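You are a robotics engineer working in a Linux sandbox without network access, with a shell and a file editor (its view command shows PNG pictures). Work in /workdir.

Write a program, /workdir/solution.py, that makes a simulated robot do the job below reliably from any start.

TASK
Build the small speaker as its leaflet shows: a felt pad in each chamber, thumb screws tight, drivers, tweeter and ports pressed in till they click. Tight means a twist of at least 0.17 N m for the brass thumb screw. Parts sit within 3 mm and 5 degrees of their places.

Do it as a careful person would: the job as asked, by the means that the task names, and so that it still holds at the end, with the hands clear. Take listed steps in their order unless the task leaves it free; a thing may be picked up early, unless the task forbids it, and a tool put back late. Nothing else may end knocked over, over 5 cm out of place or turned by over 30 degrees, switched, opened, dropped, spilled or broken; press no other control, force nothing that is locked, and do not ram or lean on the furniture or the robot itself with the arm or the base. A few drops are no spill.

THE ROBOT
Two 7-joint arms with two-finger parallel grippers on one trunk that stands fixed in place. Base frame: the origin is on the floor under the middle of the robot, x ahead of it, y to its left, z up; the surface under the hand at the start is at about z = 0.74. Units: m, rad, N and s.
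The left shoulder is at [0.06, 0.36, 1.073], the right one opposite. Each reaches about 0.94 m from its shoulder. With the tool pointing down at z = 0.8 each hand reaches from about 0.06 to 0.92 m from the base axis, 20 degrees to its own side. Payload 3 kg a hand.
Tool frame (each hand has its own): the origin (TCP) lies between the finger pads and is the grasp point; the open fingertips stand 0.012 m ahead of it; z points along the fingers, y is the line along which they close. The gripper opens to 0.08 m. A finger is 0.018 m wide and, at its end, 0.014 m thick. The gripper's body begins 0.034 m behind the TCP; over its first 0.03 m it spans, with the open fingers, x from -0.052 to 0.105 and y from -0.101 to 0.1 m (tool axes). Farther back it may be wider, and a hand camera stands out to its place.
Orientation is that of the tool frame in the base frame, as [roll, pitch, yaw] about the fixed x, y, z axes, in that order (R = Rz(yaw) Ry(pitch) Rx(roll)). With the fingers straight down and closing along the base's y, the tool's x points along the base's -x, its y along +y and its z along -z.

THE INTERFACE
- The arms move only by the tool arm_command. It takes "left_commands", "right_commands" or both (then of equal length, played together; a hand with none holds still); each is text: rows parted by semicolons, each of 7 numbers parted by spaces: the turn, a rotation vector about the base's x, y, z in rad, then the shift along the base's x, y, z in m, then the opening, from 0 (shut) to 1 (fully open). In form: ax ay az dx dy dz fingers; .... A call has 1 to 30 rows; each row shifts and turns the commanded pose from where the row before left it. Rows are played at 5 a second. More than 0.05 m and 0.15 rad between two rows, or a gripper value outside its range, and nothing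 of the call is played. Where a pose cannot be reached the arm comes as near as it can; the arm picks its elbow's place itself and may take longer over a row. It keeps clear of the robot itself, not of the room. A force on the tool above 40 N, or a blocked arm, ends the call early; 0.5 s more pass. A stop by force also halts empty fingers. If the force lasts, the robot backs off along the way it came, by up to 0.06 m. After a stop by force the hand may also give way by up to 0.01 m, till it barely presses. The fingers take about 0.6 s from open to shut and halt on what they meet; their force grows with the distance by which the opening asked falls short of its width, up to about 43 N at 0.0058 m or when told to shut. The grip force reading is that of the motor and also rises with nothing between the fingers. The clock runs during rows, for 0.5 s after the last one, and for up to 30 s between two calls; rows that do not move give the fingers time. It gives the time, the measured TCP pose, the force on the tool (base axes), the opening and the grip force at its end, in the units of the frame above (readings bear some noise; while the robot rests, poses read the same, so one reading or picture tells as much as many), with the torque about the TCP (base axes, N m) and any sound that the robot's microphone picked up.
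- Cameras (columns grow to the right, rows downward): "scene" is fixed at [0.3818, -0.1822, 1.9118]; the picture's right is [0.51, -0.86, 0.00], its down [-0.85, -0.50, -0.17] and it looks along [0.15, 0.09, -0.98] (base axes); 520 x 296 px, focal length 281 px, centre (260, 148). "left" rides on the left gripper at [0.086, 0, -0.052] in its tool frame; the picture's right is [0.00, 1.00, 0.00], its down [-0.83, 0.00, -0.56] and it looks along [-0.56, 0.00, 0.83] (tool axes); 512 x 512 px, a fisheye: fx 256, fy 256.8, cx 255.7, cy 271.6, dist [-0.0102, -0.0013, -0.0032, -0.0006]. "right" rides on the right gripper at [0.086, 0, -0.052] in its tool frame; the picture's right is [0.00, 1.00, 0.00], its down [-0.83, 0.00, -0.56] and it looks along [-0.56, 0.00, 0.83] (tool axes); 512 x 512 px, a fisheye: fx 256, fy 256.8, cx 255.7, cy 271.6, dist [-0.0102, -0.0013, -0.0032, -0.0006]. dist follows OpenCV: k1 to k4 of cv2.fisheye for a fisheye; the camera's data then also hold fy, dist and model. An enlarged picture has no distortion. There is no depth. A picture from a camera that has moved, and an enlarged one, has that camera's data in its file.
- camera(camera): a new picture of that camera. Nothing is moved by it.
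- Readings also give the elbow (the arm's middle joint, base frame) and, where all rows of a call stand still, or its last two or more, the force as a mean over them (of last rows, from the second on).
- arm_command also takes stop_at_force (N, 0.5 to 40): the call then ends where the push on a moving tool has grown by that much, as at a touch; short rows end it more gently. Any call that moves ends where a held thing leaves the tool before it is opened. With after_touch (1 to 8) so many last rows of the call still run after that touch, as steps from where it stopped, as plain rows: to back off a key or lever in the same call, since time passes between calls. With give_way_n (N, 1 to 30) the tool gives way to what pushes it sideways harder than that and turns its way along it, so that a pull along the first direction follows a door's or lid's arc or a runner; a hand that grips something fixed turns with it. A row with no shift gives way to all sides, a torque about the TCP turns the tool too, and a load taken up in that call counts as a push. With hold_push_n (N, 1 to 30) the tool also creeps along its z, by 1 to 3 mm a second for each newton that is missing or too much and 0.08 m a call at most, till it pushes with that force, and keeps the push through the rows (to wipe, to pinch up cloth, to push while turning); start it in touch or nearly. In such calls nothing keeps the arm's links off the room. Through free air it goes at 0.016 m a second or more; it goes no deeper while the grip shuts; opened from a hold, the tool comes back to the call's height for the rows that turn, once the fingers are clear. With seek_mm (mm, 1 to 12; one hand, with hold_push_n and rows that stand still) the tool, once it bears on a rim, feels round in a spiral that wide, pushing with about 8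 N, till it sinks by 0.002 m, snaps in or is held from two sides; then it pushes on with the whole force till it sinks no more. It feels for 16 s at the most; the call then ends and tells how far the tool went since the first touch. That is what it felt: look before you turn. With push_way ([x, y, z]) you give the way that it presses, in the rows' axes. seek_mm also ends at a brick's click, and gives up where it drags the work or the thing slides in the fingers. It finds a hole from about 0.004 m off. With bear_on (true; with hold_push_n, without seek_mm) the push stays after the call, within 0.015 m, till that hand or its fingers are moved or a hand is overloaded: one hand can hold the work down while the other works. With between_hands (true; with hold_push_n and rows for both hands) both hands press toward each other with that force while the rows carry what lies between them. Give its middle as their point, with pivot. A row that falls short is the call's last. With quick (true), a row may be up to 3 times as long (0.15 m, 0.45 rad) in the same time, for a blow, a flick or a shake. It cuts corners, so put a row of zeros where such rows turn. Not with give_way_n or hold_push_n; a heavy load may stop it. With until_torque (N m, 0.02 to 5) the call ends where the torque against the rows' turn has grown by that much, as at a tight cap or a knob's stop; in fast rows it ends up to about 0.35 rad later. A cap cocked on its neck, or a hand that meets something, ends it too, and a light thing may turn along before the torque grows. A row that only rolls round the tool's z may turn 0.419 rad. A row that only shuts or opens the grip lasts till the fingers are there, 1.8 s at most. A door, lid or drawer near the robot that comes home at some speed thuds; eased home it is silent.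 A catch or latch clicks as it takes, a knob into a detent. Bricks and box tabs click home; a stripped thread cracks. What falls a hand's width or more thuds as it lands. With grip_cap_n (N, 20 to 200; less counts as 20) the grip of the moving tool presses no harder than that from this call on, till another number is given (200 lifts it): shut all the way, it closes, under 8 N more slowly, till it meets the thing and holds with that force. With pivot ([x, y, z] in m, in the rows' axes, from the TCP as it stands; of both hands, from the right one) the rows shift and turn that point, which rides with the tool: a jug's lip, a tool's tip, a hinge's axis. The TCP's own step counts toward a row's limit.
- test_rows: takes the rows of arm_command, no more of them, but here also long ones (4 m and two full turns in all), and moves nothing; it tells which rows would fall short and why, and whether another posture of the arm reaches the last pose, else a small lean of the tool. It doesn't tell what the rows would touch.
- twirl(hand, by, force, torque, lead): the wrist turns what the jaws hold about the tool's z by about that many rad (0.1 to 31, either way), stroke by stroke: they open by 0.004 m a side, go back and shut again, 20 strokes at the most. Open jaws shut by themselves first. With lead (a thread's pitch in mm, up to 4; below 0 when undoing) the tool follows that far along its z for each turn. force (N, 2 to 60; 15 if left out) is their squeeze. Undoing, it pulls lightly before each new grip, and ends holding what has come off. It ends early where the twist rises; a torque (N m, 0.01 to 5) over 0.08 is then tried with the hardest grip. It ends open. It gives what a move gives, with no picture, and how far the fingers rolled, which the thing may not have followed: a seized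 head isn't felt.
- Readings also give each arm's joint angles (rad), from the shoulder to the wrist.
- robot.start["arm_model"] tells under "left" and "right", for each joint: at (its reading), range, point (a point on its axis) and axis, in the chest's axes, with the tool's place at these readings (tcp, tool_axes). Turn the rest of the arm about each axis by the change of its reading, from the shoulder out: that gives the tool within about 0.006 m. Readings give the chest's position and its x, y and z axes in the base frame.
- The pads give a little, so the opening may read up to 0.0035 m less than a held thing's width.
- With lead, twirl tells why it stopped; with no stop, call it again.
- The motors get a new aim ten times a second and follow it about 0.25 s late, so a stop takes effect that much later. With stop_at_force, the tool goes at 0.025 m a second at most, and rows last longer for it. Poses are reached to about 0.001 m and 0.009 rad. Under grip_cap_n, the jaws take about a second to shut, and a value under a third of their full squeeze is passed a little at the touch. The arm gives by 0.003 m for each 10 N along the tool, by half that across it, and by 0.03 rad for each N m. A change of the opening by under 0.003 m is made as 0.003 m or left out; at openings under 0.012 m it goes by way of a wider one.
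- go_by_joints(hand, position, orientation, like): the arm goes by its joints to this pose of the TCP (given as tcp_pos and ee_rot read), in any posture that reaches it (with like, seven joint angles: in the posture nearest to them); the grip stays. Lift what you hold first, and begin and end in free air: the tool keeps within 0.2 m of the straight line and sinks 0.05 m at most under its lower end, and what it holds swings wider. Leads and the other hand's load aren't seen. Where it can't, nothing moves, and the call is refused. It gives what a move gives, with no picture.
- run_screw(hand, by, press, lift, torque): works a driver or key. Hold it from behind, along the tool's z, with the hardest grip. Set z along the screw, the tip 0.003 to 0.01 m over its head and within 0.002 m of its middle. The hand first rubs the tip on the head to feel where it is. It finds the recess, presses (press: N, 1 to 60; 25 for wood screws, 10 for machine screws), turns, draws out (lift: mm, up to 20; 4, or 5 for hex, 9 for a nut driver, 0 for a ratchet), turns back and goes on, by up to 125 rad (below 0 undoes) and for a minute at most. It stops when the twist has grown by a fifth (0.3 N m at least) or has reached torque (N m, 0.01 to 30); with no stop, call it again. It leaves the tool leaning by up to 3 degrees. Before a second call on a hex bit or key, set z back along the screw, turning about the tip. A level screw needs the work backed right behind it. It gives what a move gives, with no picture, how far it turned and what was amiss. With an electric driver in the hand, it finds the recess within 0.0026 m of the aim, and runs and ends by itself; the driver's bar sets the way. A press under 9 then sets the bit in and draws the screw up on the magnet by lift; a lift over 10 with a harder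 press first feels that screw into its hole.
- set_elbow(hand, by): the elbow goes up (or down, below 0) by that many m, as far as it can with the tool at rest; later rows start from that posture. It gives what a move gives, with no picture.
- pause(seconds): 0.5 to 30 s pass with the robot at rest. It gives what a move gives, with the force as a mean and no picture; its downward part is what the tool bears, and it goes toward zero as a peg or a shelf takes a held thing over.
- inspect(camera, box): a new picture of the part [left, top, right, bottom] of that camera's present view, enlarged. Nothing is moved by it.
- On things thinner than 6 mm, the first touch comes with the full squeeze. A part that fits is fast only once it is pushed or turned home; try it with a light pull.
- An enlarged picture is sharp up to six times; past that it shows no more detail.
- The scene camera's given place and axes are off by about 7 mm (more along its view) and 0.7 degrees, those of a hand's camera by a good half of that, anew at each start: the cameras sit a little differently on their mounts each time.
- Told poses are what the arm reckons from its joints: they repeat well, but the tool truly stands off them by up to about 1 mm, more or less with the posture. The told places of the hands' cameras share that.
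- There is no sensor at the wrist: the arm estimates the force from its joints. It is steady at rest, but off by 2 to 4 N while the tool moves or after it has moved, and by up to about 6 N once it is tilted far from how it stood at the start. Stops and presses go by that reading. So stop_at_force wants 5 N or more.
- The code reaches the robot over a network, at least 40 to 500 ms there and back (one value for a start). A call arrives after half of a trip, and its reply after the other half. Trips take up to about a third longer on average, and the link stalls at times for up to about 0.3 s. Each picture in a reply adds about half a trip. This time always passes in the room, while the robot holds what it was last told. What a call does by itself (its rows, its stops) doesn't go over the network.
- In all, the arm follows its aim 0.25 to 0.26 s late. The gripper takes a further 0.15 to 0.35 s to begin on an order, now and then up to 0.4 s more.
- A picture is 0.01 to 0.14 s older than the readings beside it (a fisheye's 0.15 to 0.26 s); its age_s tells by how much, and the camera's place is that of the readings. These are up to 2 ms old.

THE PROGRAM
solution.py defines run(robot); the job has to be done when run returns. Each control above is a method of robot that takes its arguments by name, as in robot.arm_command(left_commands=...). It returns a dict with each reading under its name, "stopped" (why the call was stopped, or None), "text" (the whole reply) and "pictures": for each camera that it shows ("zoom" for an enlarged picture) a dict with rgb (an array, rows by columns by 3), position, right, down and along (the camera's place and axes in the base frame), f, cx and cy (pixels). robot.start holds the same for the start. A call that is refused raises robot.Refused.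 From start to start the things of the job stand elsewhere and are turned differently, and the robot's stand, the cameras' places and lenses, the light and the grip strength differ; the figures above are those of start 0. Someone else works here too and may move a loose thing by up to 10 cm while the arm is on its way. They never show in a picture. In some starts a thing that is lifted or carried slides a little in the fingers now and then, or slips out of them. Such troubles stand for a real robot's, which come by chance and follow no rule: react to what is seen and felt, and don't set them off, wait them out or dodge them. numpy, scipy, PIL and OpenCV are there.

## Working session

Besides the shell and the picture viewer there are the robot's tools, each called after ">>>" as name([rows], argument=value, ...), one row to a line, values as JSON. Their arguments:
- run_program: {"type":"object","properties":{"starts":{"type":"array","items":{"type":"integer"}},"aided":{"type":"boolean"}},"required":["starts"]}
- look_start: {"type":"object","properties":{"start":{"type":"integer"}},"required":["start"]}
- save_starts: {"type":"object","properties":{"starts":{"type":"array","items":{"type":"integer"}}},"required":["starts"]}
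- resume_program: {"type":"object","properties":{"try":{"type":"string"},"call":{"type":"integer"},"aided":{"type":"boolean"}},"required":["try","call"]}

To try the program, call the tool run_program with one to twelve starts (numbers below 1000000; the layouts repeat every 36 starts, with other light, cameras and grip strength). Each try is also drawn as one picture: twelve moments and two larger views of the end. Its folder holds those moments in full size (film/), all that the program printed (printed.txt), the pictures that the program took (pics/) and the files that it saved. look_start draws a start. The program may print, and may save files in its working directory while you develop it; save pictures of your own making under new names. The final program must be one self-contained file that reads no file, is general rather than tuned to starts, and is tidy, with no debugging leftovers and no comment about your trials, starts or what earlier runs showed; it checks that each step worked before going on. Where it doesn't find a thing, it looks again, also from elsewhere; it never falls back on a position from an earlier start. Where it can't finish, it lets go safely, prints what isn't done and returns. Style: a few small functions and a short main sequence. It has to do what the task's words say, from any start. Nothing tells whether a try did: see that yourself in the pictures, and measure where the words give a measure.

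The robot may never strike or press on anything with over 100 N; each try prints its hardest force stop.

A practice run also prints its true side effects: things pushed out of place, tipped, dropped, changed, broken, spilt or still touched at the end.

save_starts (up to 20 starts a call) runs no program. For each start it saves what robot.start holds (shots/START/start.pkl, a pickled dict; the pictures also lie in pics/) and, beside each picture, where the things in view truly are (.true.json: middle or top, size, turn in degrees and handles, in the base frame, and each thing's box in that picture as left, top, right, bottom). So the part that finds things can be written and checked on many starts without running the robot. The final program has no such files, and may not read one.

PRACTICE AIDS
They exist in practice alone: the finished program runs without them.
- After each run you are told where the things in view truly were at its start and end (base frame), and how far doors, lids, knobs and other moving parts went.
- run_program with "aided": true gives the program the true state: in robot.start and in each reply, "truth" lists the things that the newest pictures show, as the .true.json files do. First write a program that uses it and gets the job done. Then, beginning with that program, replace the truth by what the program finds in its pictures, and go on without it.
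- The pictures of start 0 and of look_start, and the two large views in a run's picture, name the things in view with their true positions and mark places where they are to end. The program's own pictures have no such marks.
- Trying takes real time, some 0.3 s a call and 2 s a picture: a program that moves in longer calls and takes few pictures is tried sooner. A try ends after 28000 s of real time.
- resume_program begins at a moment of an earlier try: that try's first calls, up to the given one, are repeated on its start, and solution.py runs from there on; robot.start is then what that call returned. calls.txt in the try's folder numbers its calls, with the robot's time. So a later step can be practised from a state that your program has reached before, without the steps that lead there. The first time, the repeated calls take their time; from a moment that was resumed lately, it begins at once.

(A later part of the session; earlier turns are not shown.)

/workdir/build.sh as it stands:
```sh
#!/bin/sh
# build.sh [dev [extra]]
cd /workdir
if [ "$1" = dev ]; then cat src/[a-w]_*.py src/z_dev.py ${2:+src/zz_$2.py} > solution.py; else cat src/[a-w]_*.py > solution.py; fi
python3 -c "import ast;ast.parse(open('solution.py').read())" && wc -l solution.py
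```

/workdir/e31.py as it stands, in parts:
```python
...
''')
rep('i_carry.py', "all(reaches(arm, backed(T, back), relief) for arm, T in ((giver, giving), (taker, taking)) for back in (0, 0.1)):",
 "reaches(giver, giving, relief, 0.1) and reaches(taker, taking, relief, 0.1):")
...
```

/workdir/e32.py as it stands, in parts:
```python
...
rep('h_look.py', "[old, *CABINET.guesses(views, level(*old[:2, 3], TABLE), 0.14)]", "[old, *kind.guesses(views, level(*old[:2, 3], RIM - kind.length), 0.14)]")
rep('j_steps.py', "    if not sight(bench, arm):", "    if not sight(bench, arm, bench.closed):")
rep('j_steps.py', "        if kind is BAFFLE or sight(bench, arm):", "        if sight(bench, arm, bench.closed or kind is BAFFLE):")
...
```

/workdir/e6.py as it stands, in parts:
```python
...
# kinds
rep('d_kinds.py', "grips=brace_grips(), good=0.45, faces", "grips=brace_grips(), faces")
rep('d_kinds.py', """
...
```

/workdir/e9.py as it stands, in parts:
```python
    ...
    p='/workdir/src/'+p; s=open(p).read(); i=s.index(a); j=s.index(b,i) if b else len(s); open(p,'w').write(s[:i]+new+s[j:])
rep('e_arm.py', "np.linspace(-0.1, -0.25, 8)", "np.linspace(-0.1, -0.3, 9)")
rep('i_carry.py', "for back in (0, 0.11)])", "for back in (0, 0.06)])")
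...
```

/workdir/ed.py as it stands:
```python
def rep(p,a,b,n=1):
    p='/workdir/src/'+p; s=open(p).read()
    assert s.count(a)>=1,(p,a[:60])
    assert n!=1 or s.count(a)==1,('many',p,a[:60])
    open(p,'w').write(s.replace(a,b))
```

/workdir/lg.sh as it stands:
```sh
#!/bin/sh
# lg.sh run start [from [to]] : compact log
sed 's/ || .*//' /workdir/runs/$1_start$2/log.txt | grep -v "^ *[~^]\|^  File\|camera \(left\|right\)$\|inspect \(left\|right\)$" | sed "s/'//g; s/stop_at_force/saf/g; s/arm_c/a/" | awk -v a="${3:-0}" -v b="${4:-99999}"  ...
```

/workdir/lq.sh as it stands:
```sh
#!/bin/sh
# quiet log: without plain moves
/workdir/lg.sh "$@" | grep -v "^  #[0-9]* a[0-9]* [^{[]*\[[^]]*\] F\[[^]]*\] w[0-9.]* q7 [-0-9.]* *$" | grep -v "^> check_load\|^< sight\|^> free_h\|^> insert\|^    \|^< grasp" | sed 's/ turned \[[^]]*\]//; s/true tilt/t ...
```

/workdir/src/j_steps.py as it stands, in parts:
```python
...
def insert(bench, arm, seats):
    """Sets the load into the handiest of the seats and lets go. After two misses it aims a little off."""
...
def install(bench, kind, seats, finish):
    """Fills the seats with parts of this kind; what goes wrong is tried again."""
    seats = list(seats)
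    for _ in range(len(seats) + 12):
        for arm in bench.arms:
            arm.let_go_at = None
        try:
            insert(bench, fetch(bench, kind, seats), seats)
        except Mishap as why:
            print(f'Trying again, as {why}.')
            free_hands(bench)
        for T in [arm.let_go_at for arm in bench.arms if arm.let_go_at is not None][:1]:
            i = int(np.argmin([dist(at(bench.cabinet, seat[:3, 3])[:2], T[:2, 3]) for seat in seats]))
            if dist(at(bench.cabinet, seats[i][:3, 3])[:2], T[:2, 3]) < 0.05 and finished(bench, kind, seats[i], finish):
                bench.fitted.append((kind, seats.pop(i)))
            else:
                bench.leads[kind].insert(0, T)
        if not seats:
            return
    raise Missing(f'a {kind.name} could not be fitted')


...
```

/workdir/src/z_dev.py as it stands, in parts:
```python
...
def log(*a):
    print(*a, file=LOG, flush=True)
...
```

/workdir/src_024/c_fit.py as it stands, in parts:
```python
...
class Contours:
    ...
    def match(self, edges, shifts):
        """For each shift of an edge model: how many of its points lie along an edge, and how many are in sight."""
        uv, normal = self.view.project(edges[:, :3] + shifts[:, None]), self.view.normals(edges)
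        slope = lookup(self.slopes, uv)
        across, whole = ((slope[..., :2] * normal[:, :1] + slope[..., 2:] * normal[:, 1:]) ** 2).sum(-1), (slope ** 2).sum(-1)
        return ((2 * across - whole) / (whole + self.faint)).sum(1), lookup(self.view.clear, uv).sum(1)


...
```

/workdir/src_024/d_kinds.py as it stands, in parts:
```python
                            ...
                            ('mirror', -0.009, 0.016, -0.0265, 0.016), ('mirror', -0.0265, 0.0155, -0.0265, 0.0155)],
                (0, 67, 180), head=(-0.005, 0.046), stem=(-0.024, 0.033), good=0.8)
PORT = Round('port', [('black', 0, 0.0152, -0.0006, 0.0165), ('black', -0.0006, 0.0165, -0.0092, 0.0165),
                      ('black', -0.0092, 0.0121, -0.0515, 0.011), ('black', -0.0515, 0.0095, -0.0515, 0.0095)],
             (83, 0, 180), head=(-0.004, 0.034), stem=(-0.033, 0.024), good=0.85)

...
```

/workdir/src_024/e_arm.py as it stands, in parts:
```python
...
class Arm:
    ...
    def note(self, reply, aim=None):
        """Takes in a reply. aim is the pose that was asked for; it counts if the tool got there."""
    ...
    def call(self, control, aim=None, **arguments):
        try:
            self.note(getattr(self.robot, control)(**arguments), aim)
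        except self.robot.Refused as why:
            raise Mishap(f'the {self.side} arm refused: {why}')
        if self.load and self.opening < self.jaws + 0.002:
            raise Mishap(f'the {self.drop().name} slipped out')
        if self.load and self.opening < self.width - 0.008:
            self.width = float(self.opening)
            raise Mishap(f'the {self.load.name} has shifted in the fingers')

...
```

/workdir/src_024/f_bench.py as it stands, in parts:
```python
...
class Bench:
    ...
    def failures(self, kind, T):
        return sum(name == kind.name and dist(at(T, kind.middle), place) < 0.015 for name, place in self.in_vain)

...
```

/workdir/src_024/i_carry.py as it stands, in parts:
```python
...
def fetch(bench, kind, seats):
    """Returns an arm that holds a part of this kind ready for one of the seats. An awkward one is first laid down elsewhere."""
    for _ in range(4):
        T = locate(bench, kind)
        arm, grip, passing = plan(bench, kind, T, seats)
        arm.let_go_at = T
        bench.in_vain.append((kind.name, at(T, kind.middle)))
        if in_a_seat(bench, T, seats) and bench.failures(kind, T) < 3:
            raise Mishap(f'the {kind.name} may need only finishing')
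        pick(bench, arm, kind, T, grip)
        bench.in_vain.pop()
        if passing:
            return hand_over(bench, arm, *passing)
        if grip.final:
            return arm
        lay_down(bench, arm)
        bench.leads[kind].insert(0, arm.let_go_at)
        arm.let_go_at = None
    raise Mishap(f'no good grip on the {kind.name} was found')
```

```bash
cd /workdir && for s in 17 1; do n=$(grep "===== tweeter" runs/024_start$s/log.txt | head -1 | awk '{print $NF}'); m=$(grep "===== port" runs/024_start$s/log.txt | head -1 | awk '{print $NF}'); W=170 ./lq.sh 024 $s $n $m | grep -v "fit sight\|go_by\|slide\|hold_push" | sed 's/q7 [-0-9.]*//'; echo; done
```

```text
< finished 0s True
> fetch ===== tweeter (1 to go) after call 465
< search 20s tweeter 1.23 [ 0.332 -0.124  0.766] t0 | 1.02 [0.721 0.051 0.778] t49 | 0.93 [0.82  0.337 0.766] t0 | 0.91 [0.701 0.385 0.766] t0 | 0.90 [0.717 0.298 0.766] 
< search 1s tweeter 1.33 [ 0.332 -0.124  0.766] t0
< locate 22s [ 0.3321 -0.124   0.7665] yaw 0.0 tilt 0 [err [0.1 1.  0.2] tt 0 yaw -45.0]
< plan 1s right final True w 0.046 lean 0 cam 180
  fit pick tweeter merit 0.95 moved [0.7 1.1 0. ] [err [0.9 2.1 0.2] tt 0 yaw -45.0]
  #478 a10 t1919.3 R p[0.332,-0.1245,0.7679] F[3.1,-0.8,2.7] w0.0657  {saf: 8} 
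  #480 a12 t1924.6 R p[0.3318,-0.125,0.7966] F[1.6,0.1,0.8] w0.0441  {saf: 15} 
  #481 a16 t1926.6 R p[0.3878,-0.028,0.827] F[3.6,-3.0,-0.4] w0.0   [stopped in row 6 (right hand): the held thing left the tool]
!! glide: the tweeter slipped out
> fetch ===== tweeter (1 to go) after call 482
< search 5s tweeter 1.27 [ 0.366 -0.067  0.766] t0 | 0.62 [ 0.557 -0.065  0.845] t64 | 0.44 [0.54  0.058 0.849] t69 | -0.17 [0.575 0.143 0.865] t67 | -0.18 [ 0.6   -0.006
< locate 7s [ 0.3662 -0.0673  0.7665] yaw 0.0 tilt 0 [err [ 0.2 -0.3  0.2] tt 0 yaw -31.0]
< plan 1s left final True w 0.046 lean 0 cam 180
  fit pick tweeter merit 0.97 moved [0.7 1.9 0. ] [err [0.9 1.6 0.2] tt 0 yaw -31.0]
  #493 a10 t1961.1 L p[0.366,-0.0675,0.7664] F[-1.7,0.1,-1.2] w0.0663  {saf: 8} 
  #495 a12 t1966.3 L p[0.3664,-0.0672,0.7957] F[-1.1,-1.5,-2.1] w0.021  {saf: 15} [stopped in row 12 (left hand): the held thing left the tool]
!! fetch: the tweeter has shifted in the fingers
> lay_down 
!! glide: the tweeter slipped out
> fetch ===== tweeter (1 to go) after call 497
< search 1s tweeter 0.89 [ 0.581 -0.278  0.765] t67
< locate 4s [ 0.5809 -0.2784  0.7651] yaw 137.6 tilt 67 [err [ 228.  -220.2    6.9] tt 0 yaw -29.0]
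< plan 1s right final True w 0.046 lean 57 cam -8
  fit pick tweeter merit 0.59 moved [ 0.7 -0.7  0. ] [err [ 228.7 -220.2    6.9] tt 0 yaw -29.0]
  #513 a10 t2015.7 R p[0.5817,-0.2773,0.7655] F[3.8,-1.6,2.1] w0.0657  {saf: 8} 
!! grasp: the grip on the tweeter failed
> fetch ===== tweeter (1 to go) after call 516
< search 5s tweeter 0.37 [ 0.741 -0.293  0.763] t65 | 0.36 [ 0.594 -0.283  0.765] t53 | 0.36 [ 0.74  -0.223  0.761] t65 | -0.12 [ 0.797 -0.141  0.776] t156
< search 2s tweeter 0.79 [0.576 0.059 0.865] t67 | 0.21 [0.627 0.116 0.765] t67 | 0.16 [ 0.64  -0.05   0.765] t67 | 0.08 [ 0.634 -0.063  0.765] t67 | -0.23 [0.62  0.126 0
< search 0s tweeter 
< search 2s tweeter -0.58 [0.69  0.492 0.761] t59 | -0.60 [0.62  0.477 0.765] t67
< search 0s tweeter 
> survey 
< search 14s tweeter 1.18 [ 0.365 -0.06   0.766] t0 | 0.72 [ 0.858 -0.252  0.765] t67 | 0.13 [0.694 0.556 0.765] t67 | 0.03 [ 0.563 -0.065  0.833] t21 | -0.13 [0.603 0.12
< search 4s tweeter 1.17 [ 0.365 -0.059  0.766] t0 | 0.52 [0.541 0.054 0.847] t71 | 0.14 [ 0.521 -0.076  0.865] t67 | -0.17 [0.484 0.211 0.867] t0 | -0.20 [ 0.575 -0.021 
< locate 36s [ 0.3652 -0.0592  0.7665] yaw 0.0 tilt 0 [err [0.2 0.8 0.2] tt 0 yaw -29.0]
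< plan 1s left final True w 0.046 lean 0 cam 180
  fit pick tweeter merit 0.91 moved [40.9 38.6  0. ] [err [0.  1.4 0.2] tt 0 yaw -31.0]
!! fetch: the tweeter is no longer there
> fetch ===== tweeter (1 to go) after call 578
< search 4s tweeter 1.29 [ 0.406 -0.021  0.766] t0 | 0.50 [0.541 0.055 0.848] t71 | -0.16 [0.486 0.212 0.867] t0 | -0.20 [ 0.549 -0.065  0.867] t0 | -0.20 [0.576 0.145 0.
< locate 6s [ 0.4065 -0.0212  0.7665] yaw 0.0 tilt 0 [err [0.5 0.8 0.2] tt 0 yaw -31.0]
< plan 1s left final True w 0.046 lean 0 cam 180
  fit pick tweeter merit 0.77 moved [-0.7  1.5  0. ] [err [-0.3  2.3  0.2] tt 0 yaw -31.0]
  #591 a10 t2251.6 L p[0.406,-0.0232,0.765] F[-1.2,-0.2,-1.8] w0.0657  {saf: 8} 
  #593 a12 t2257.1 L p[0.4065,-0.0227,0.7952] F[-1.8,0.9,-3.3] w0.0444  {saf: 15} 
< check_load 3s True held [ 0.0003  0.0016 -0.0028] z [ 0.017 -0.002 -1.   ] [err [0.8 0.8 1.6] tt 0 yaw -87.0]
  #598 a8 t2269.1 L p[0.5544,0.0593,0.8525] F[-0.2,0.6,-2.1] w0.0444  {saf: 8} [stopped in row 8 (left hand): TOUCH]
< lower 0s True part [0.5555 0.0609 0.8553] target [0.5551 0.0615 0.8504]
> finished [0.   0.   0.01]
  fit hover tweeter merit 0.98 moved [ 0.1 -0.7 -0. ] [err [ 1.1  0.9 -0.6] tt 0 yaw -86.0]
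  #604 a11 t2278.8 L p[0.5553,0.0611,0.8627] F[-2.8,-0.1,-0.5] w0.0282  {saf: 6} [stopped in row 9 (left hand): TOUCH]
< finished 1s True
> fetch ===== port (2 to go) after call 606
< search 9s port 1.10 [ 0.586 -0.279  0.757] t83 | 0.96 [ 0.874 -0.248  0.757] t83 | 0.85 [ 0.563 -0.065  0.839] t1 | 0.73 [0.545 0.189 0.839] t0 | 0.30 [0.541 0.148 0.84

< finished 0s True
> fetch ===== tweeter (1 to go) after call 440
< search 21s tweeter 1.29 [ 0.774 -0.443  0.766] t0 | 0.98 [0.839 0.047 0.778] t60 | 0.95 [0.844 0.378 0.766] t0 | 0.92 [ 0.851 -0.418  0.765] t67 | 0.90 [0.858 0.261 0.7
< search 6s tweeter 1.40 [ 0.776 -0.442  0.766] t0 | 0.90 [ 0.848 -0.413  0.765] t67 | 0.64 [ 0.837 -0.229  0.772] t23 | 0.26 [ 0.827 -0.242  0.79 ] t67 | 0.25 [ 0.827 -0
< locate 28s [ 0.7757 -0.4415  0.7665] yaw 0.0 tilt 0 [err [-0.3 -0.5  0.2] tt 0 yaw -174.0]
< plan 0s right final True w 0.046 lean 0 cam 135
  fit pick tweeter merit 0.92 moved [0.  0.7 0. ] [err [-0.3  0.2  0.2] tt 0 yaw -174.0]
  #455 a10 t1727.3 R p[0.7761,-0.441,0.7679] F[-2.3,1.6,1.7] w0.0656  {saf: 8} 
  #457 a12 t1732.3 R p[0.7762,-0.4415,0.7965] F[-2.6,1.5,1.0] w0.0308  {saf: 15} [stopped in row 12 (right hand): the held thing left the tool]
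!! fetch: the tweeter has shifted in the fingers
> lay_down 
!! glide: the tweeter slipped out
> fetch ===== tweeter (1 to go) after call 459
< search 0s tweeter 
< search 1s tweeter 0.80 [0.674 0.137 0.865] t67 | -0.32 [0.638 0.176 0.865] t67
< locate 3s [0.6741 0.1371 0.865 ] yaw -90.0 tilt 67 [err [-107.   581.2  106.8] tt 0 yaw -178.0]
< plan 1s right final True w 0.046 lean 57 cam 91
  fit pick tweeter merit 0.81 moved [-5.6  3.   0. ] [err [-111.5  584.2  106.8] tt 0 yaw -178.0]
  #477 a10 t1788.2 R p[0.674,0.1369,0.8658] F[-1.2,-2.4,0.5] w0.0661  {saf: 8} 
!! grasp: the grip on the tweeter failed
> fetch ===== tweeter (1 to go) after call 480
< search 2s tweeter 0.67 [0.553 0.131 0.902] t45 | 0.65 [0.558 0.133 0.932] t44 | 0.56 [0.665 0.153 0.818] t41 | 0.12 [0.547 0.12  0.854] t0 | -0.23 [0.62  0.14  0.866] t
< search 2s tweeter -0.20 [0.788 0.491 0.762] t61 | -0.39 [0.716 0.475 0.765] t67
< search 6s tweeter 1.19 [ 0.779 -0.432  0.766] t0 | 0.83 [ 0.854 -0.421  0.765] t67 | 0.68 [ 0.836 -0.233  0.776] t24 | 0.36 [ 0.83  -0.304  0.79 ] t67 | 0.29 [ 0.832 -0
< locate 14s [ 0.7793 -0.4318  0.7665] yaw 0.0 tilt 0 [err [-0.7  0.2  0.2] tt 0 yaw -178.0]
< plan 0s right final True w 0.046 lean 0 cam 180
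  fit pick tweeter merit 0.93 moved [1.1 0.  0. ] [err [0.5 0.2 0.2] tt 0 yaw -178.0]
  #504 a10 t1854.7 R p[0.7797,-0.4325,0.7664] F[-2.3,2.0,1.7] w0.0658  {saf: 8} 
  #506 a12 t1859.5 R p[0.7794,-0.4328,0.796] F[-2.7,1.5,-0.6] w0.0445  {saf: 15} 
< check_load 3s True held [-0.0009  0.     -0.0004] z [ 0.017  0.004 -1.   ] [err [1.2 0.4 0. ] tt 0 yaw -177.0]
  #511 a8 t1872.8 R p[0.5444,0.1201,0.8526] F[-3.7,4.2,1.1] w0.0445  {saf: 8} [stopped in row 8 (right hand): TOUCH]
< lower 0s True part [0.5453 0.1201 0.853 ] target [0.5453 0.1199 0.85  ]
> finished [0.   0.   0.01]
  fit hover tweeter merit 0.89 moved [ 0.4  0.1 -0. ] [err [ 0.3  0.  -0.3] tt 0 yaw -177.0]
  #517 a11 t1880.7 R p[0.5454,0.1199,0.8627] F[-1.3,1.8,1.6] w0.0284  {saf: 6} [stopped in row 9 (right hand): TOUCH]
< finished 0s True
> fetch ===== port (2 to go) after call 519
< search 11s port 1.05 [ 0.525 -0.322  0.757] t83 | 1.05 [ 0.85  -0.42   0.757] t83 | 0.71 [0.761 0.279 0.757] t83 | 0.45 [0.845 0.048 0.776] t0 | 0.12 [0.715 0.562 0.792
```

```bash
cd /workdir && cat > t85.py <<'EOF'
import re,glob,sys,numpy as np
out={}
for f in sorted(glob.glob(f'runs/{sys.argv[1]}_start*/log.txt')):
    s=f.split('start')[1].split('/')[0]; last=None
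    for l in open(f):
        if m:=re.match(r'< search \S+ ([a-z ]+?) (-?\d\.\d\d .*)',l): last=(m[1],[(float(a),np.array(p.split(),float)) for a,p in re.findall(r'(-?\d\.\d\d) \[(.*?)\]',m[2])])
        if m:=re.match(r'< locate \S+ \[(.*?)\] yaw \S+ tilt (\d+)(?: \[err \[(.*?)\])?',l):
            p=np.array(m[1].split(),float); merit=min(last[1],key=lambda x:np.linalg.norm(x[1]-p))[0]; e=np.linalg.norm(np.array(m[3].split(),float)) if m[3] else 0
            out.setdefault(last[0],[]).append((merit,e,s,m[2]))
for k,v in out.items():
    g=sorted(x[0] for x in v if x[1]<8); print(k,len(v),'true low',g[:6],'median',np.median(g),'FALSE',[(x[0],x[2],x[3]) for x in v if x[1]>=8], 'err90',np.percentile([x[1] for x in v if x[1]<8],[50,90,100]).round(1))
EOF
python3 t85.py 024; W=170 ./lq.sh 024 6 | grep -B6 -A3 "^!! grasp" | sed 's/q7 [-0-9.]*//'; grep -h "^< lower" runs/024*/log.txt | awk '{print $4}' | sort | uniq -c; grep -h seek_mm runs/024*/log.txt | sed 's/.*first touch: \(\[[^]]*\]\).*/\1/' | tr '\n' ' ' | cut -c1-2500
```

```text
brace 25 true low [0.58, 0.59, 0.62, 0.62, 0.62, 0.65] median 0.78 FALSE [] err90 [0.9 1.8 2.3]
felt pad 39 true low [1.23, 1.23, 1.23, 1.24, 1.24, 1.24] median 1.28 FALSE [] err90 [0.8 1.5 1.8]
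baffle 12 true low [1.01, 1.04, 1.05, 1.05, 1.06, 1.06] median 1.06 FALSE [] err90 [0.8 1.3 1.4]
thumb screw 70 true low [0.71, 0.75, 0.75, 0.81, 0.82, 0.84] median 0.99 FALSE [] err90 [1.2 1.9 3.1]
driver 23 true low [1.21, 1.23, 1.24, 1.24, 1.24, 1.25] median 1.27 FALSE [] err90 [0.9 1.5 1.8]
tweeter 20 true low [0.87, 1.01, 1.17, 1.17, 1.19, 1.27] median 1.32 FALSE [(0.8, '1', '67'), (0.89, '17', '67')] err90 [0.8 2.1 2.2]
port 31 true low [1.13, 1.14, 1.15, 1.15, 1.16, 1.16] median 1.21 FALSE [] err90 [1.  1.7 2. ]
  #305 a9 t1091.7 R p[0.6001,0.1588,0.7538] F[-0.6,1.2,2.0] w0.0212  {saf: 6} [stopped in row 9 (right hand): TOUCH]
< search 4s thumb screw 0.92 [0.605 0.161 0.75 ] t90 | 0.23 [ 0.561 -0.003  0.854] t69 | 0.00 [0.508 0.367 0.778] t90 | 0.00 [ 0.82  -0.001  0.773] t90 | -0.01 [ 0.807 -0
< locate 6s [0.6048 0.1608 0.7505] yaw 86.0 tilt 90 [err [-0.2  1.  -0.5] tt 90 yaw -40.0]
< plan 1s left final False w 0.005 lean 30 cam -130
  fit pick thumb screw merit 0.87 moved [0.6 0.5 0. ] [err [ 0.2  1.7 -0.5] tt 90 yaw -40.0]
  #318 a10 t1128.7 L p[0.5902,0.1435,0.7557] F[0.6,1.5,0.9] w0.0248  {saf: 8} 
!! grasp: the grip on the thumb screw failed
> fetch ===== thumb screw (2 to go) after call 321
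< search 3s thumb screw 0.75 [0.604 0.16  0.75 ] t90 | 0.22 [ 0.561 -0.003  0.854] t69 | 0.00 [0.498 0.364 0.778] t90 | -0.02 [0.562 0.368 0.781] t69 | -0.61 [0.502 0.015
< locate 4s [0.604  0.1602 0.7505] yaw 86.0 tilt 90 [err [ 0.   0.4 -0.5] tt 90 yaw -40.0]
      6 False
    171 True
[-0.0016,0.0062,-0.0005] [-0.0025,0.0,-0.0123] [-0.0003,-0.0001,-0.0224] [-0.0004,0.0054,-0.0079] [0.002,0.0006,-0.0304] [0.0053,-0.0026,-0.008] [-0.0085,-0.004,-0.0009] [0.0044,0.0003,-0.024] [-0.0017,0.003,-0.0124] [0.0021,-0.0101,-0.0001] [-0.0019,0.0012,-0.0323] [0.0007,0.0007,-0.0277] [-0.0074,-0.0061,-0.0008] [-0.0008,0.0031,-0.0021] [0.0003,0.0024,-0.012] [-0.0005,0.0033,-0.0124] [0.0008,0.0018,-0.0032] [-0.0003,0.0021,-0.0275] [0.0007,0.0008,-0.0274] [0.0015,0.0014,-0.0127] [-0.0009,-0.0008,-0.0052] [-0.0024,0.0005,-0.0234] [-0.0018,-0.0007,-0.0053] [0.0001,-0.0019,-0.0302] [0.002,0.0051,-0.003] [0.0007,-0.0015,-0.0273] [-0.0002,0.0006,-0.0298] [-0.001,0.0009,-0.0061] [0.0024,0.0011,-0.0126] [-0.0082,0.007,-0.0006] [-0.0017,-0.0014,-0.0068] [-0.0027,-0.0014,0.0] [0.0005,0.0014,-0.031] [0.0007,0.0004,-0.0124] [0.002,-0.0002,-0.0056] [-0.0027,0.0019,-0.0125] [0.0038,0.0003,-0.0133] [0.0011,0.0,0.0] [-0.003,-0.0003,-0.0284] [-0.0036,0.0007,-0.0076] [0.0019,-0.0004,-0.0125] [0.0014,0.0004,-0.0124] [0.0022,-0.0023,-0.0246] [-0.0023,0.0014,-0.0346] [0.002,-0.0012,-0.0125] [-0.0043,-0.0001,-0.0008] [-0.0019,0.0003,-0.0311] 
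```

```bash
cd /workdir && for s in 1 3 4 5 6 7 8 9 13 14 15 17; do W=190 ./lq.sh 024 $s | grep -v "fit sight\|slide\|go_by" | grep -B4 -A1 "^< lower.*False" | sed "s/q7 [-0-9.]*//; s/{hold.*touch:/seek/; s/^/$s /"; done
```

```text
3 < check_load 2s True held [ 0.0004 -0.0016  0.0032] z [ 0.021  0.    -1.   ] [err [-1.  -1.1 -0.7] tt 0 yaw -66.0]
3   #541 a14 t1927.7 L p[0.372,0.1331,0.894] F[1.5,1.1,0.1] w0.0329  {saf: 8} [stopped in row 4 (left hand): TOUCH]
3   #542 a2 t1944.7 L p[0.3706,0.1317,0.8886] F[5.1,0.8,-0.3] w0.0324  seek [-0.0018,-0.0007,-0.00
3   #543 a11 t1945.8 L p[0.3704,0.1314,0.8887] F[2.4,2.6,1.0] w0.0324  {saf: 8} [stopped in row 2 (left hand): TOUCH]
3 < lower 0s False part [0.3704 0.132  0.8855] target [0.3724 0.1341 0.8477]
3 < check_load 2s True held [ 0.0006 -0.0016  0.0004] z [ 0.038  0.    -0.999] [err [-0.9 -1.4 -0.2] tt 1 yaw -59.0]
9 < check_load 2s True held [-0.002   0.002   0.0053] z [ 0.039 -0.001 -0.999] [err [ 0.3  1.2 -0. ] tt 1 yaw 106.0]
9   #560 a15 t1970.6 L p[0.4308,0.1532,0.8933] F[-0.1,-0.4,1.3] w0.0324  {saf: 8} [stopped in row 4 (left hand): TOUCH]
9   #561 a2 t1979.3 L p[0.4265,0.1531,0.8928] F[0.0,-1.8,-2.2] w0.0321  seek [-0.0043,-0.0001,-0.00
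9   #562 a12 t1980.2 L p[0.4267,0.1531,0.8928] F[-0.3,-0.7,-2.2] w0.0321  {saf: 8} [stopped in row 2 (left hand): TOUCH]
9 < lower 0s False part [0.4278 0.1556 0.8874] target [0.4321 0.1548 0.8477]
9 < check_load 2s True held [-0.0018  0.002   0.0036] z [ 0.091 -0.001 -0.996] [err [-0.4  0.4  0.3] tt 2 yaw 115.0]
13 < check_load 2s True held [-0.0018  0.0004 -0.0014] z [ 0.019 -0.004 -1.   ] [err [ 0.9 -0.5 -0.2] tt 1 yaw 7.0]
13   #596 a13 t2183.0 L p[0.5772,-0.1333,0.8889] F[1.5,-0.8,2.2] w0.033  {saf: 8} [stopped in row 5 (left hand): TOUCH]
13   #597 a2 t2195.5 L p[0.5831,-0.1361,0.881] F[1.4,0.2,5.7] w0.0323  seek [0.0053,-0.0026,-0.008],
13   #598 a8 t2196.9 L p[0.5845,-0.1367,0.8802] F[2.8,-0.8,3.0] w0.0323  {saf: 8} [stopped in row 3 (left hand): TOUCH]
13 < lower 0s False part [ 0.5833 -0.137   0.8815] target [ 0.5748 -0.1337  0.8479]
13 < check_load 2s True held [-0.0053  0.0004 -0.0023] z [-0.239 -0.004 -0.971] [err [ 1.4 -1.3 -0.7] tt 14 yaw 3.0]
13 < check_load 2s True held [-0.0054  0.0004 -0.0012] z [-0.239 -0.004 -0.971] [err [ 1.9 -1.3 -0. ] tt 1 yaw 2.0]
13   #606 a12 t2210.5 L p[0.5684,-0.1338,0.8882] F[-0.7,-1.7,4.0] w0.0323  {saf: 8} [stopped in row 5 (left hand): TOUCH]
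13   #607 a2 t2221.8 L p[0.56,-0.1378,0.8871] F[3.4,-2.1,9.1] w0.0323  seek [-0.0085,-0.004,-0.0009]
13   #608 a10 t2223.0 L p[0.5599,-0.1365,0.8873] F[2.2,-0.3,2.1] w0.0323  {saf: 8} [stopped in row 3 (left hand): TOUCH]
13 < lower 0s False part [ 0.5617 -0.1377  0.8897] target [ 0.5715 -0.135   0.8481]
13 < check_load 2s True held [-0.0046  0.0004 -0.0029] z [-0.255 -0.004 -0.967] [err [ 0.5 -1.2 -0.3] tt 0 yaw 2.0]
17 < check_load 1s True held [0.0065 0.0008 0.0022] z [ 0.707  0.007 -0.707] [err [0.5 2.4 3.8] tt 1 yaw 73.0]
17   #215 a8 t642.6 L p[0.6089,0.1902,0.8717] F[0.4,2.2,0.4] w0.0207  {saf: 8} [stopped in row 3 (left hand): TOUCH]
17   #216 a2 t648.3 L p[0.6089,0.1921,0.8598] F[-2.4,2.5,1.0] w0.0204  seek [0.0003,0.0024,-0.012],s
17 < check_load 1s True held [0.006  0.0012 0.0046] z [ 0.891  0.007 -0.455] [err [2.4 7.5 3.1] tt 0 yaw 78.0]
17 < lower 1s False part [0.6042 0.1865 0.8609] target [0.6052 0.1857 0.8582]
17 < check_load 1s True held [ 0.0068 -0.0012  0.0071] z [ 0.743  0.007 -0.669] [err [-1.5  1.   0.3] tt 15 yaw -147.0]
17 --
17 < check_load 2s True held [-0.0016  0.002   0.0003] z [ 0.016  0.005 -1.   ] [err [ 2.7  2.2 -0.5] tt 1 yaw -4.0]
17   #641 a13 t2388.7 L p[0.5458,0.1864,0.8911] F[-1.1,0.1,-2.4] w0.0327  {saf: 8} [stopped in row 4 (left hand): TOUCH]
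17   #642 a2 t2404.6 L p[0.5467,0.1882,0.8881] F[-1.5,1.0,-1.4] w0.0324  seek [0.0008,0.0018,-0.0032
17   #643 a11 t2405.9 L p[0.5468,0.1882,0.8881] F[-1.1,1.4,-2.4] w0.0324  {saf: 8} [stopped in row 3 (left hand): TOUCH]
17 < lower 0s False part [0.5477 0.1911 0.8878] target [0.5467 0.1893 0.8477]
17 < check_load 2s True held [-0.0008  0.0024 -0.0005] z [-0.017  0.005 -1.   ] [err [0.5 3.2 0.8] tt 3 yaw 2.0]
```

```bash
cd /workdir && cat > e33.py <<'EOF'
from ed import rep
rep('e_arm.py', '''            self.note(getattr(self.robot, control)(**arguments), aim)
''', '''            self.note(getattr(self.robot, control)(**arguments), aim)
            if self.load and self.jaws + 0.002 < self.opening < self.width - 0.008:  # the jaws may still be shutting
                self.note(self.robot.pause(seconds=1))
''')
rep('d_kinds.py', "stem=(-0.024, 0.033), good=0.8)", "stem=(-0.024, 0.033), good=1.0)")
rep('d_kinds.py', "stem=(-0.033, 0.024), good=0.85)", "stem=(-0.033, 0.024))")
rep('i_carry.py', "bench.failures(kind, T) < 3:", "bench.failures(kind, T) < 2:")
rep('j_steps.py', '''        try:
            insert(bench, fetch(bench, kind, seats), seats)
''', '''        empty = [seat for seat in seats if not bench.failures(kind, bench.cabinet @ seat)] or seats
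        try:
            insert(bench, fetch(bench, kind, empty), empty)
''')
EOF
python3 e33.py; grep -n "in_a_seat" src/*.py; cat src/b_view.py
```

```text
src/i_carry.py:159:def in_a_seat(bench, T, seats):
src/i_carry.py:171:        if in_a_seat(bench, T, seats) and bench.failures(kind, T) < 2:
# ---------------------------------------------------------------- pictures

def lookup(image, uv):
    uv = uv.astype(np.float32)
    return cv2.remap(image, uv[..., 0].copy(), uv[..., 1].copy(), cv2.INTER_LINEAR)


class Camera:
    """What is learnt about one hand camera: how it sits on its mount, how far its arm's readings are off, and the table's tint."""

    def __init__(self):
        self.mount, self.offset, self.wood = np.zeros(6), np.zeros(3), np.zeros(3, np.float32)


class View:
    """One picture. clear is 1 where nothing is known to be in the way."""

    def __init__(self, picture, camera):
        u, _, vt = np.linalg.svd(np.c_[picture['right'], picture['down'], picture['along']])
        self.camera, self.told = camera, frame(picture['position'], u @ vt)
        self.focal = np.array([picture['f'], picture.get('fy', picture['f'])])
        self.centre, self.lens = np.array([picture['cx'], picture['cy']]), picture.get('dist')
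        rgb = cv2.GaussianBlur(picture['rgb'].astype(np.float32), (0, 0), 0.7)
        r, g, b = np.log(cv2.split(rgb + 6))
        self.tint = np.dstack([r - b, g - (r + b) / 2, (r + g + b) / 3])  # warmth, green, light
        self.glare = (rgb[..., :2].min(2) > 246).astype(np.float32)
        self.shade = {'light': rgb.mean(2), 'warmth': 100 * (r - b)}
        self.clear = np.zeros(r.shape, np.float32)
        self.clear[3:-3, 3:-3] = 1
        if self.lens is not None:
            self.clear *= cv2.circle(0 * self.clear, tuple(self.centre.astype(int).tolist()), 266, 1, -1)
        self.settle()

    def settle(self):
        self.T = shifted(self.told, self.camera.offset) @ frame(self.camera.mount[:3], self.camera.mount[3:])
        self.eye = self.T[:3, 3]

    def project(self, points):
        c = (np.asarray(points) - self.eye) @ self.T[:3, :3]
        if self.lens is None:
            return c[..., :2] / np.maximum(c[..., 2:], 1e-3) * self.focal + self.centre
        r = np.maximum(np.hypot(c[..., 0], c[..., 1]), 1e-9)
        off = np.arctan2(r, c[..., 2])
        bent = off * np.polyval([*self.lens[::-1], 1], np.minimum(off, 1.5) ** 2)
        return c[..., :2] * (bent / r)[..., None] * self.focal + self.centre

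    def normals(self, edges):
        """The ways across the edges in the picture."""
        return unit(self.project(edges[:, :3] + 1e-3 * edges[:, 3:6]) - self.project(edges[:, :3]))[:, ::-1] * [-1, 1]

    def sample(self, image, points):
        return lookup(image, self.project(points))

    def without(self, *bodies):
        """This view with the given convex bodies (clouds of points) blotted out."""
        other = copy(self)
        other.clear = self.clear.copy()
        for points in bodies:
            points = points[unit(points - self.eye) @ self.T[:3, 2] > 0.05]
            if len(points):
                hull = cv2.convexHull(self.project(points).round().astype(np.int32))
                cv2.drawContours(cv2.fillConvexPoly(other.clear, hull, 0), [hull], 0, 0, 3)
        return other

    def signs(self, points, blur=0):
        """How much the points look like each stuff, from -1 to 1, and whether they are in sight."""
        uv = self.project(points)
        warmth, green, light = cv2.split(lookup(self.tint, uv) - self.camera.wood)
        clear = (lookup(self.clear, uv) > 0.99).astype(np.float32)
        if blur:
            light -= cv2.GaussianBlur(light * clear, (0, 0), blur) / (cv2.GaussianBlur(clear, (0, 0), blur) + 1e-6)
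        elif clear.any():
            light -= np.percentile(light[clear > 0], 70)
        grey = np.minimum(-warmth / 0.08 - 2.5, light / 0.2 + 5)
        signs = {'grey': grey, 'black': np.maximum(grey, (-light - 2 * warmth - 0.85) / 0.3),
                 'brass': np.maximum(np.minimum(green / 0.03 - 2, warmth / 0.05 + 6), np.minimum(light / 0.1 - 4, 0)),
                 'red': np.minimum(-green / 0.02 - 1.5, warmth / 0.05 + 5)}
        sure = clear * (1 - lookup(self.glare, uv))
        return {stuff: np.clip(sign, -1, 1) * sure for stuff, sign in signs.items()}, clear

    def worth(self, points):
        """Near, steep views are worth most."""
        ray = self.eye - points
        return np.maximum(ray[..., 2], 0) / (ray ** 2).sum(-1)


def best_views(views, point, n=3):
    """The n views that show the surroundings of the point best."""
    patch = grid(frame(point), 0.02, 0.01)
    sight = [v.sample(v.clear, patch).mean() for v in views]
    ranked = sorted((-v.worth(point) * s, i) for i, (v, s) in enumerate(zip(views, sight)) if s > 0.5)
    return [views[i] for _, i in ranked[:n]]


def peaks(score, n, apart):
    """Row and column of the n highest peaks."""
    tops = np.argwhere((score >= cv2.dilate(score, np.ones((2 * apart + 1,) * 2))) & (score > 0))
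    return sorted(map(tuple, tops), key=lambda i: -score[i])[:n]
```

```bash
cd /workdir && ./build.sh dev && rm -rf src_025 && cp -r src src_025 && (python3 fake.py 5 & python3 fake.py 0; wait)
```

```text
1769 solution.py
0 65s thumb  rP y0.08z0.87 j8 | thumb  rP y0.08z0.87 j3 | thumb  rP y0.00z0.87 j5 | thumb  rP y0.00z0.87 j5 | driver rF j1 | driver rF j1 | port rP y0.00z0.88 j2 | port rP y0.00z0.87 j3
5 71s thumb  rL lP y-0.04z0.87 j4 ROOM 0.135 hand 0.056 uns3 | thumb  rP y-0.04z0.87 j1 | thumb  rP y0.22z0.87 j4 | thumb  rP y-0.04z0.88 j4 | driver rF j2 | tweete rF j1 | port rP y-0.20z0.88 j2 | port rP y-0.16z0.86 j4
```

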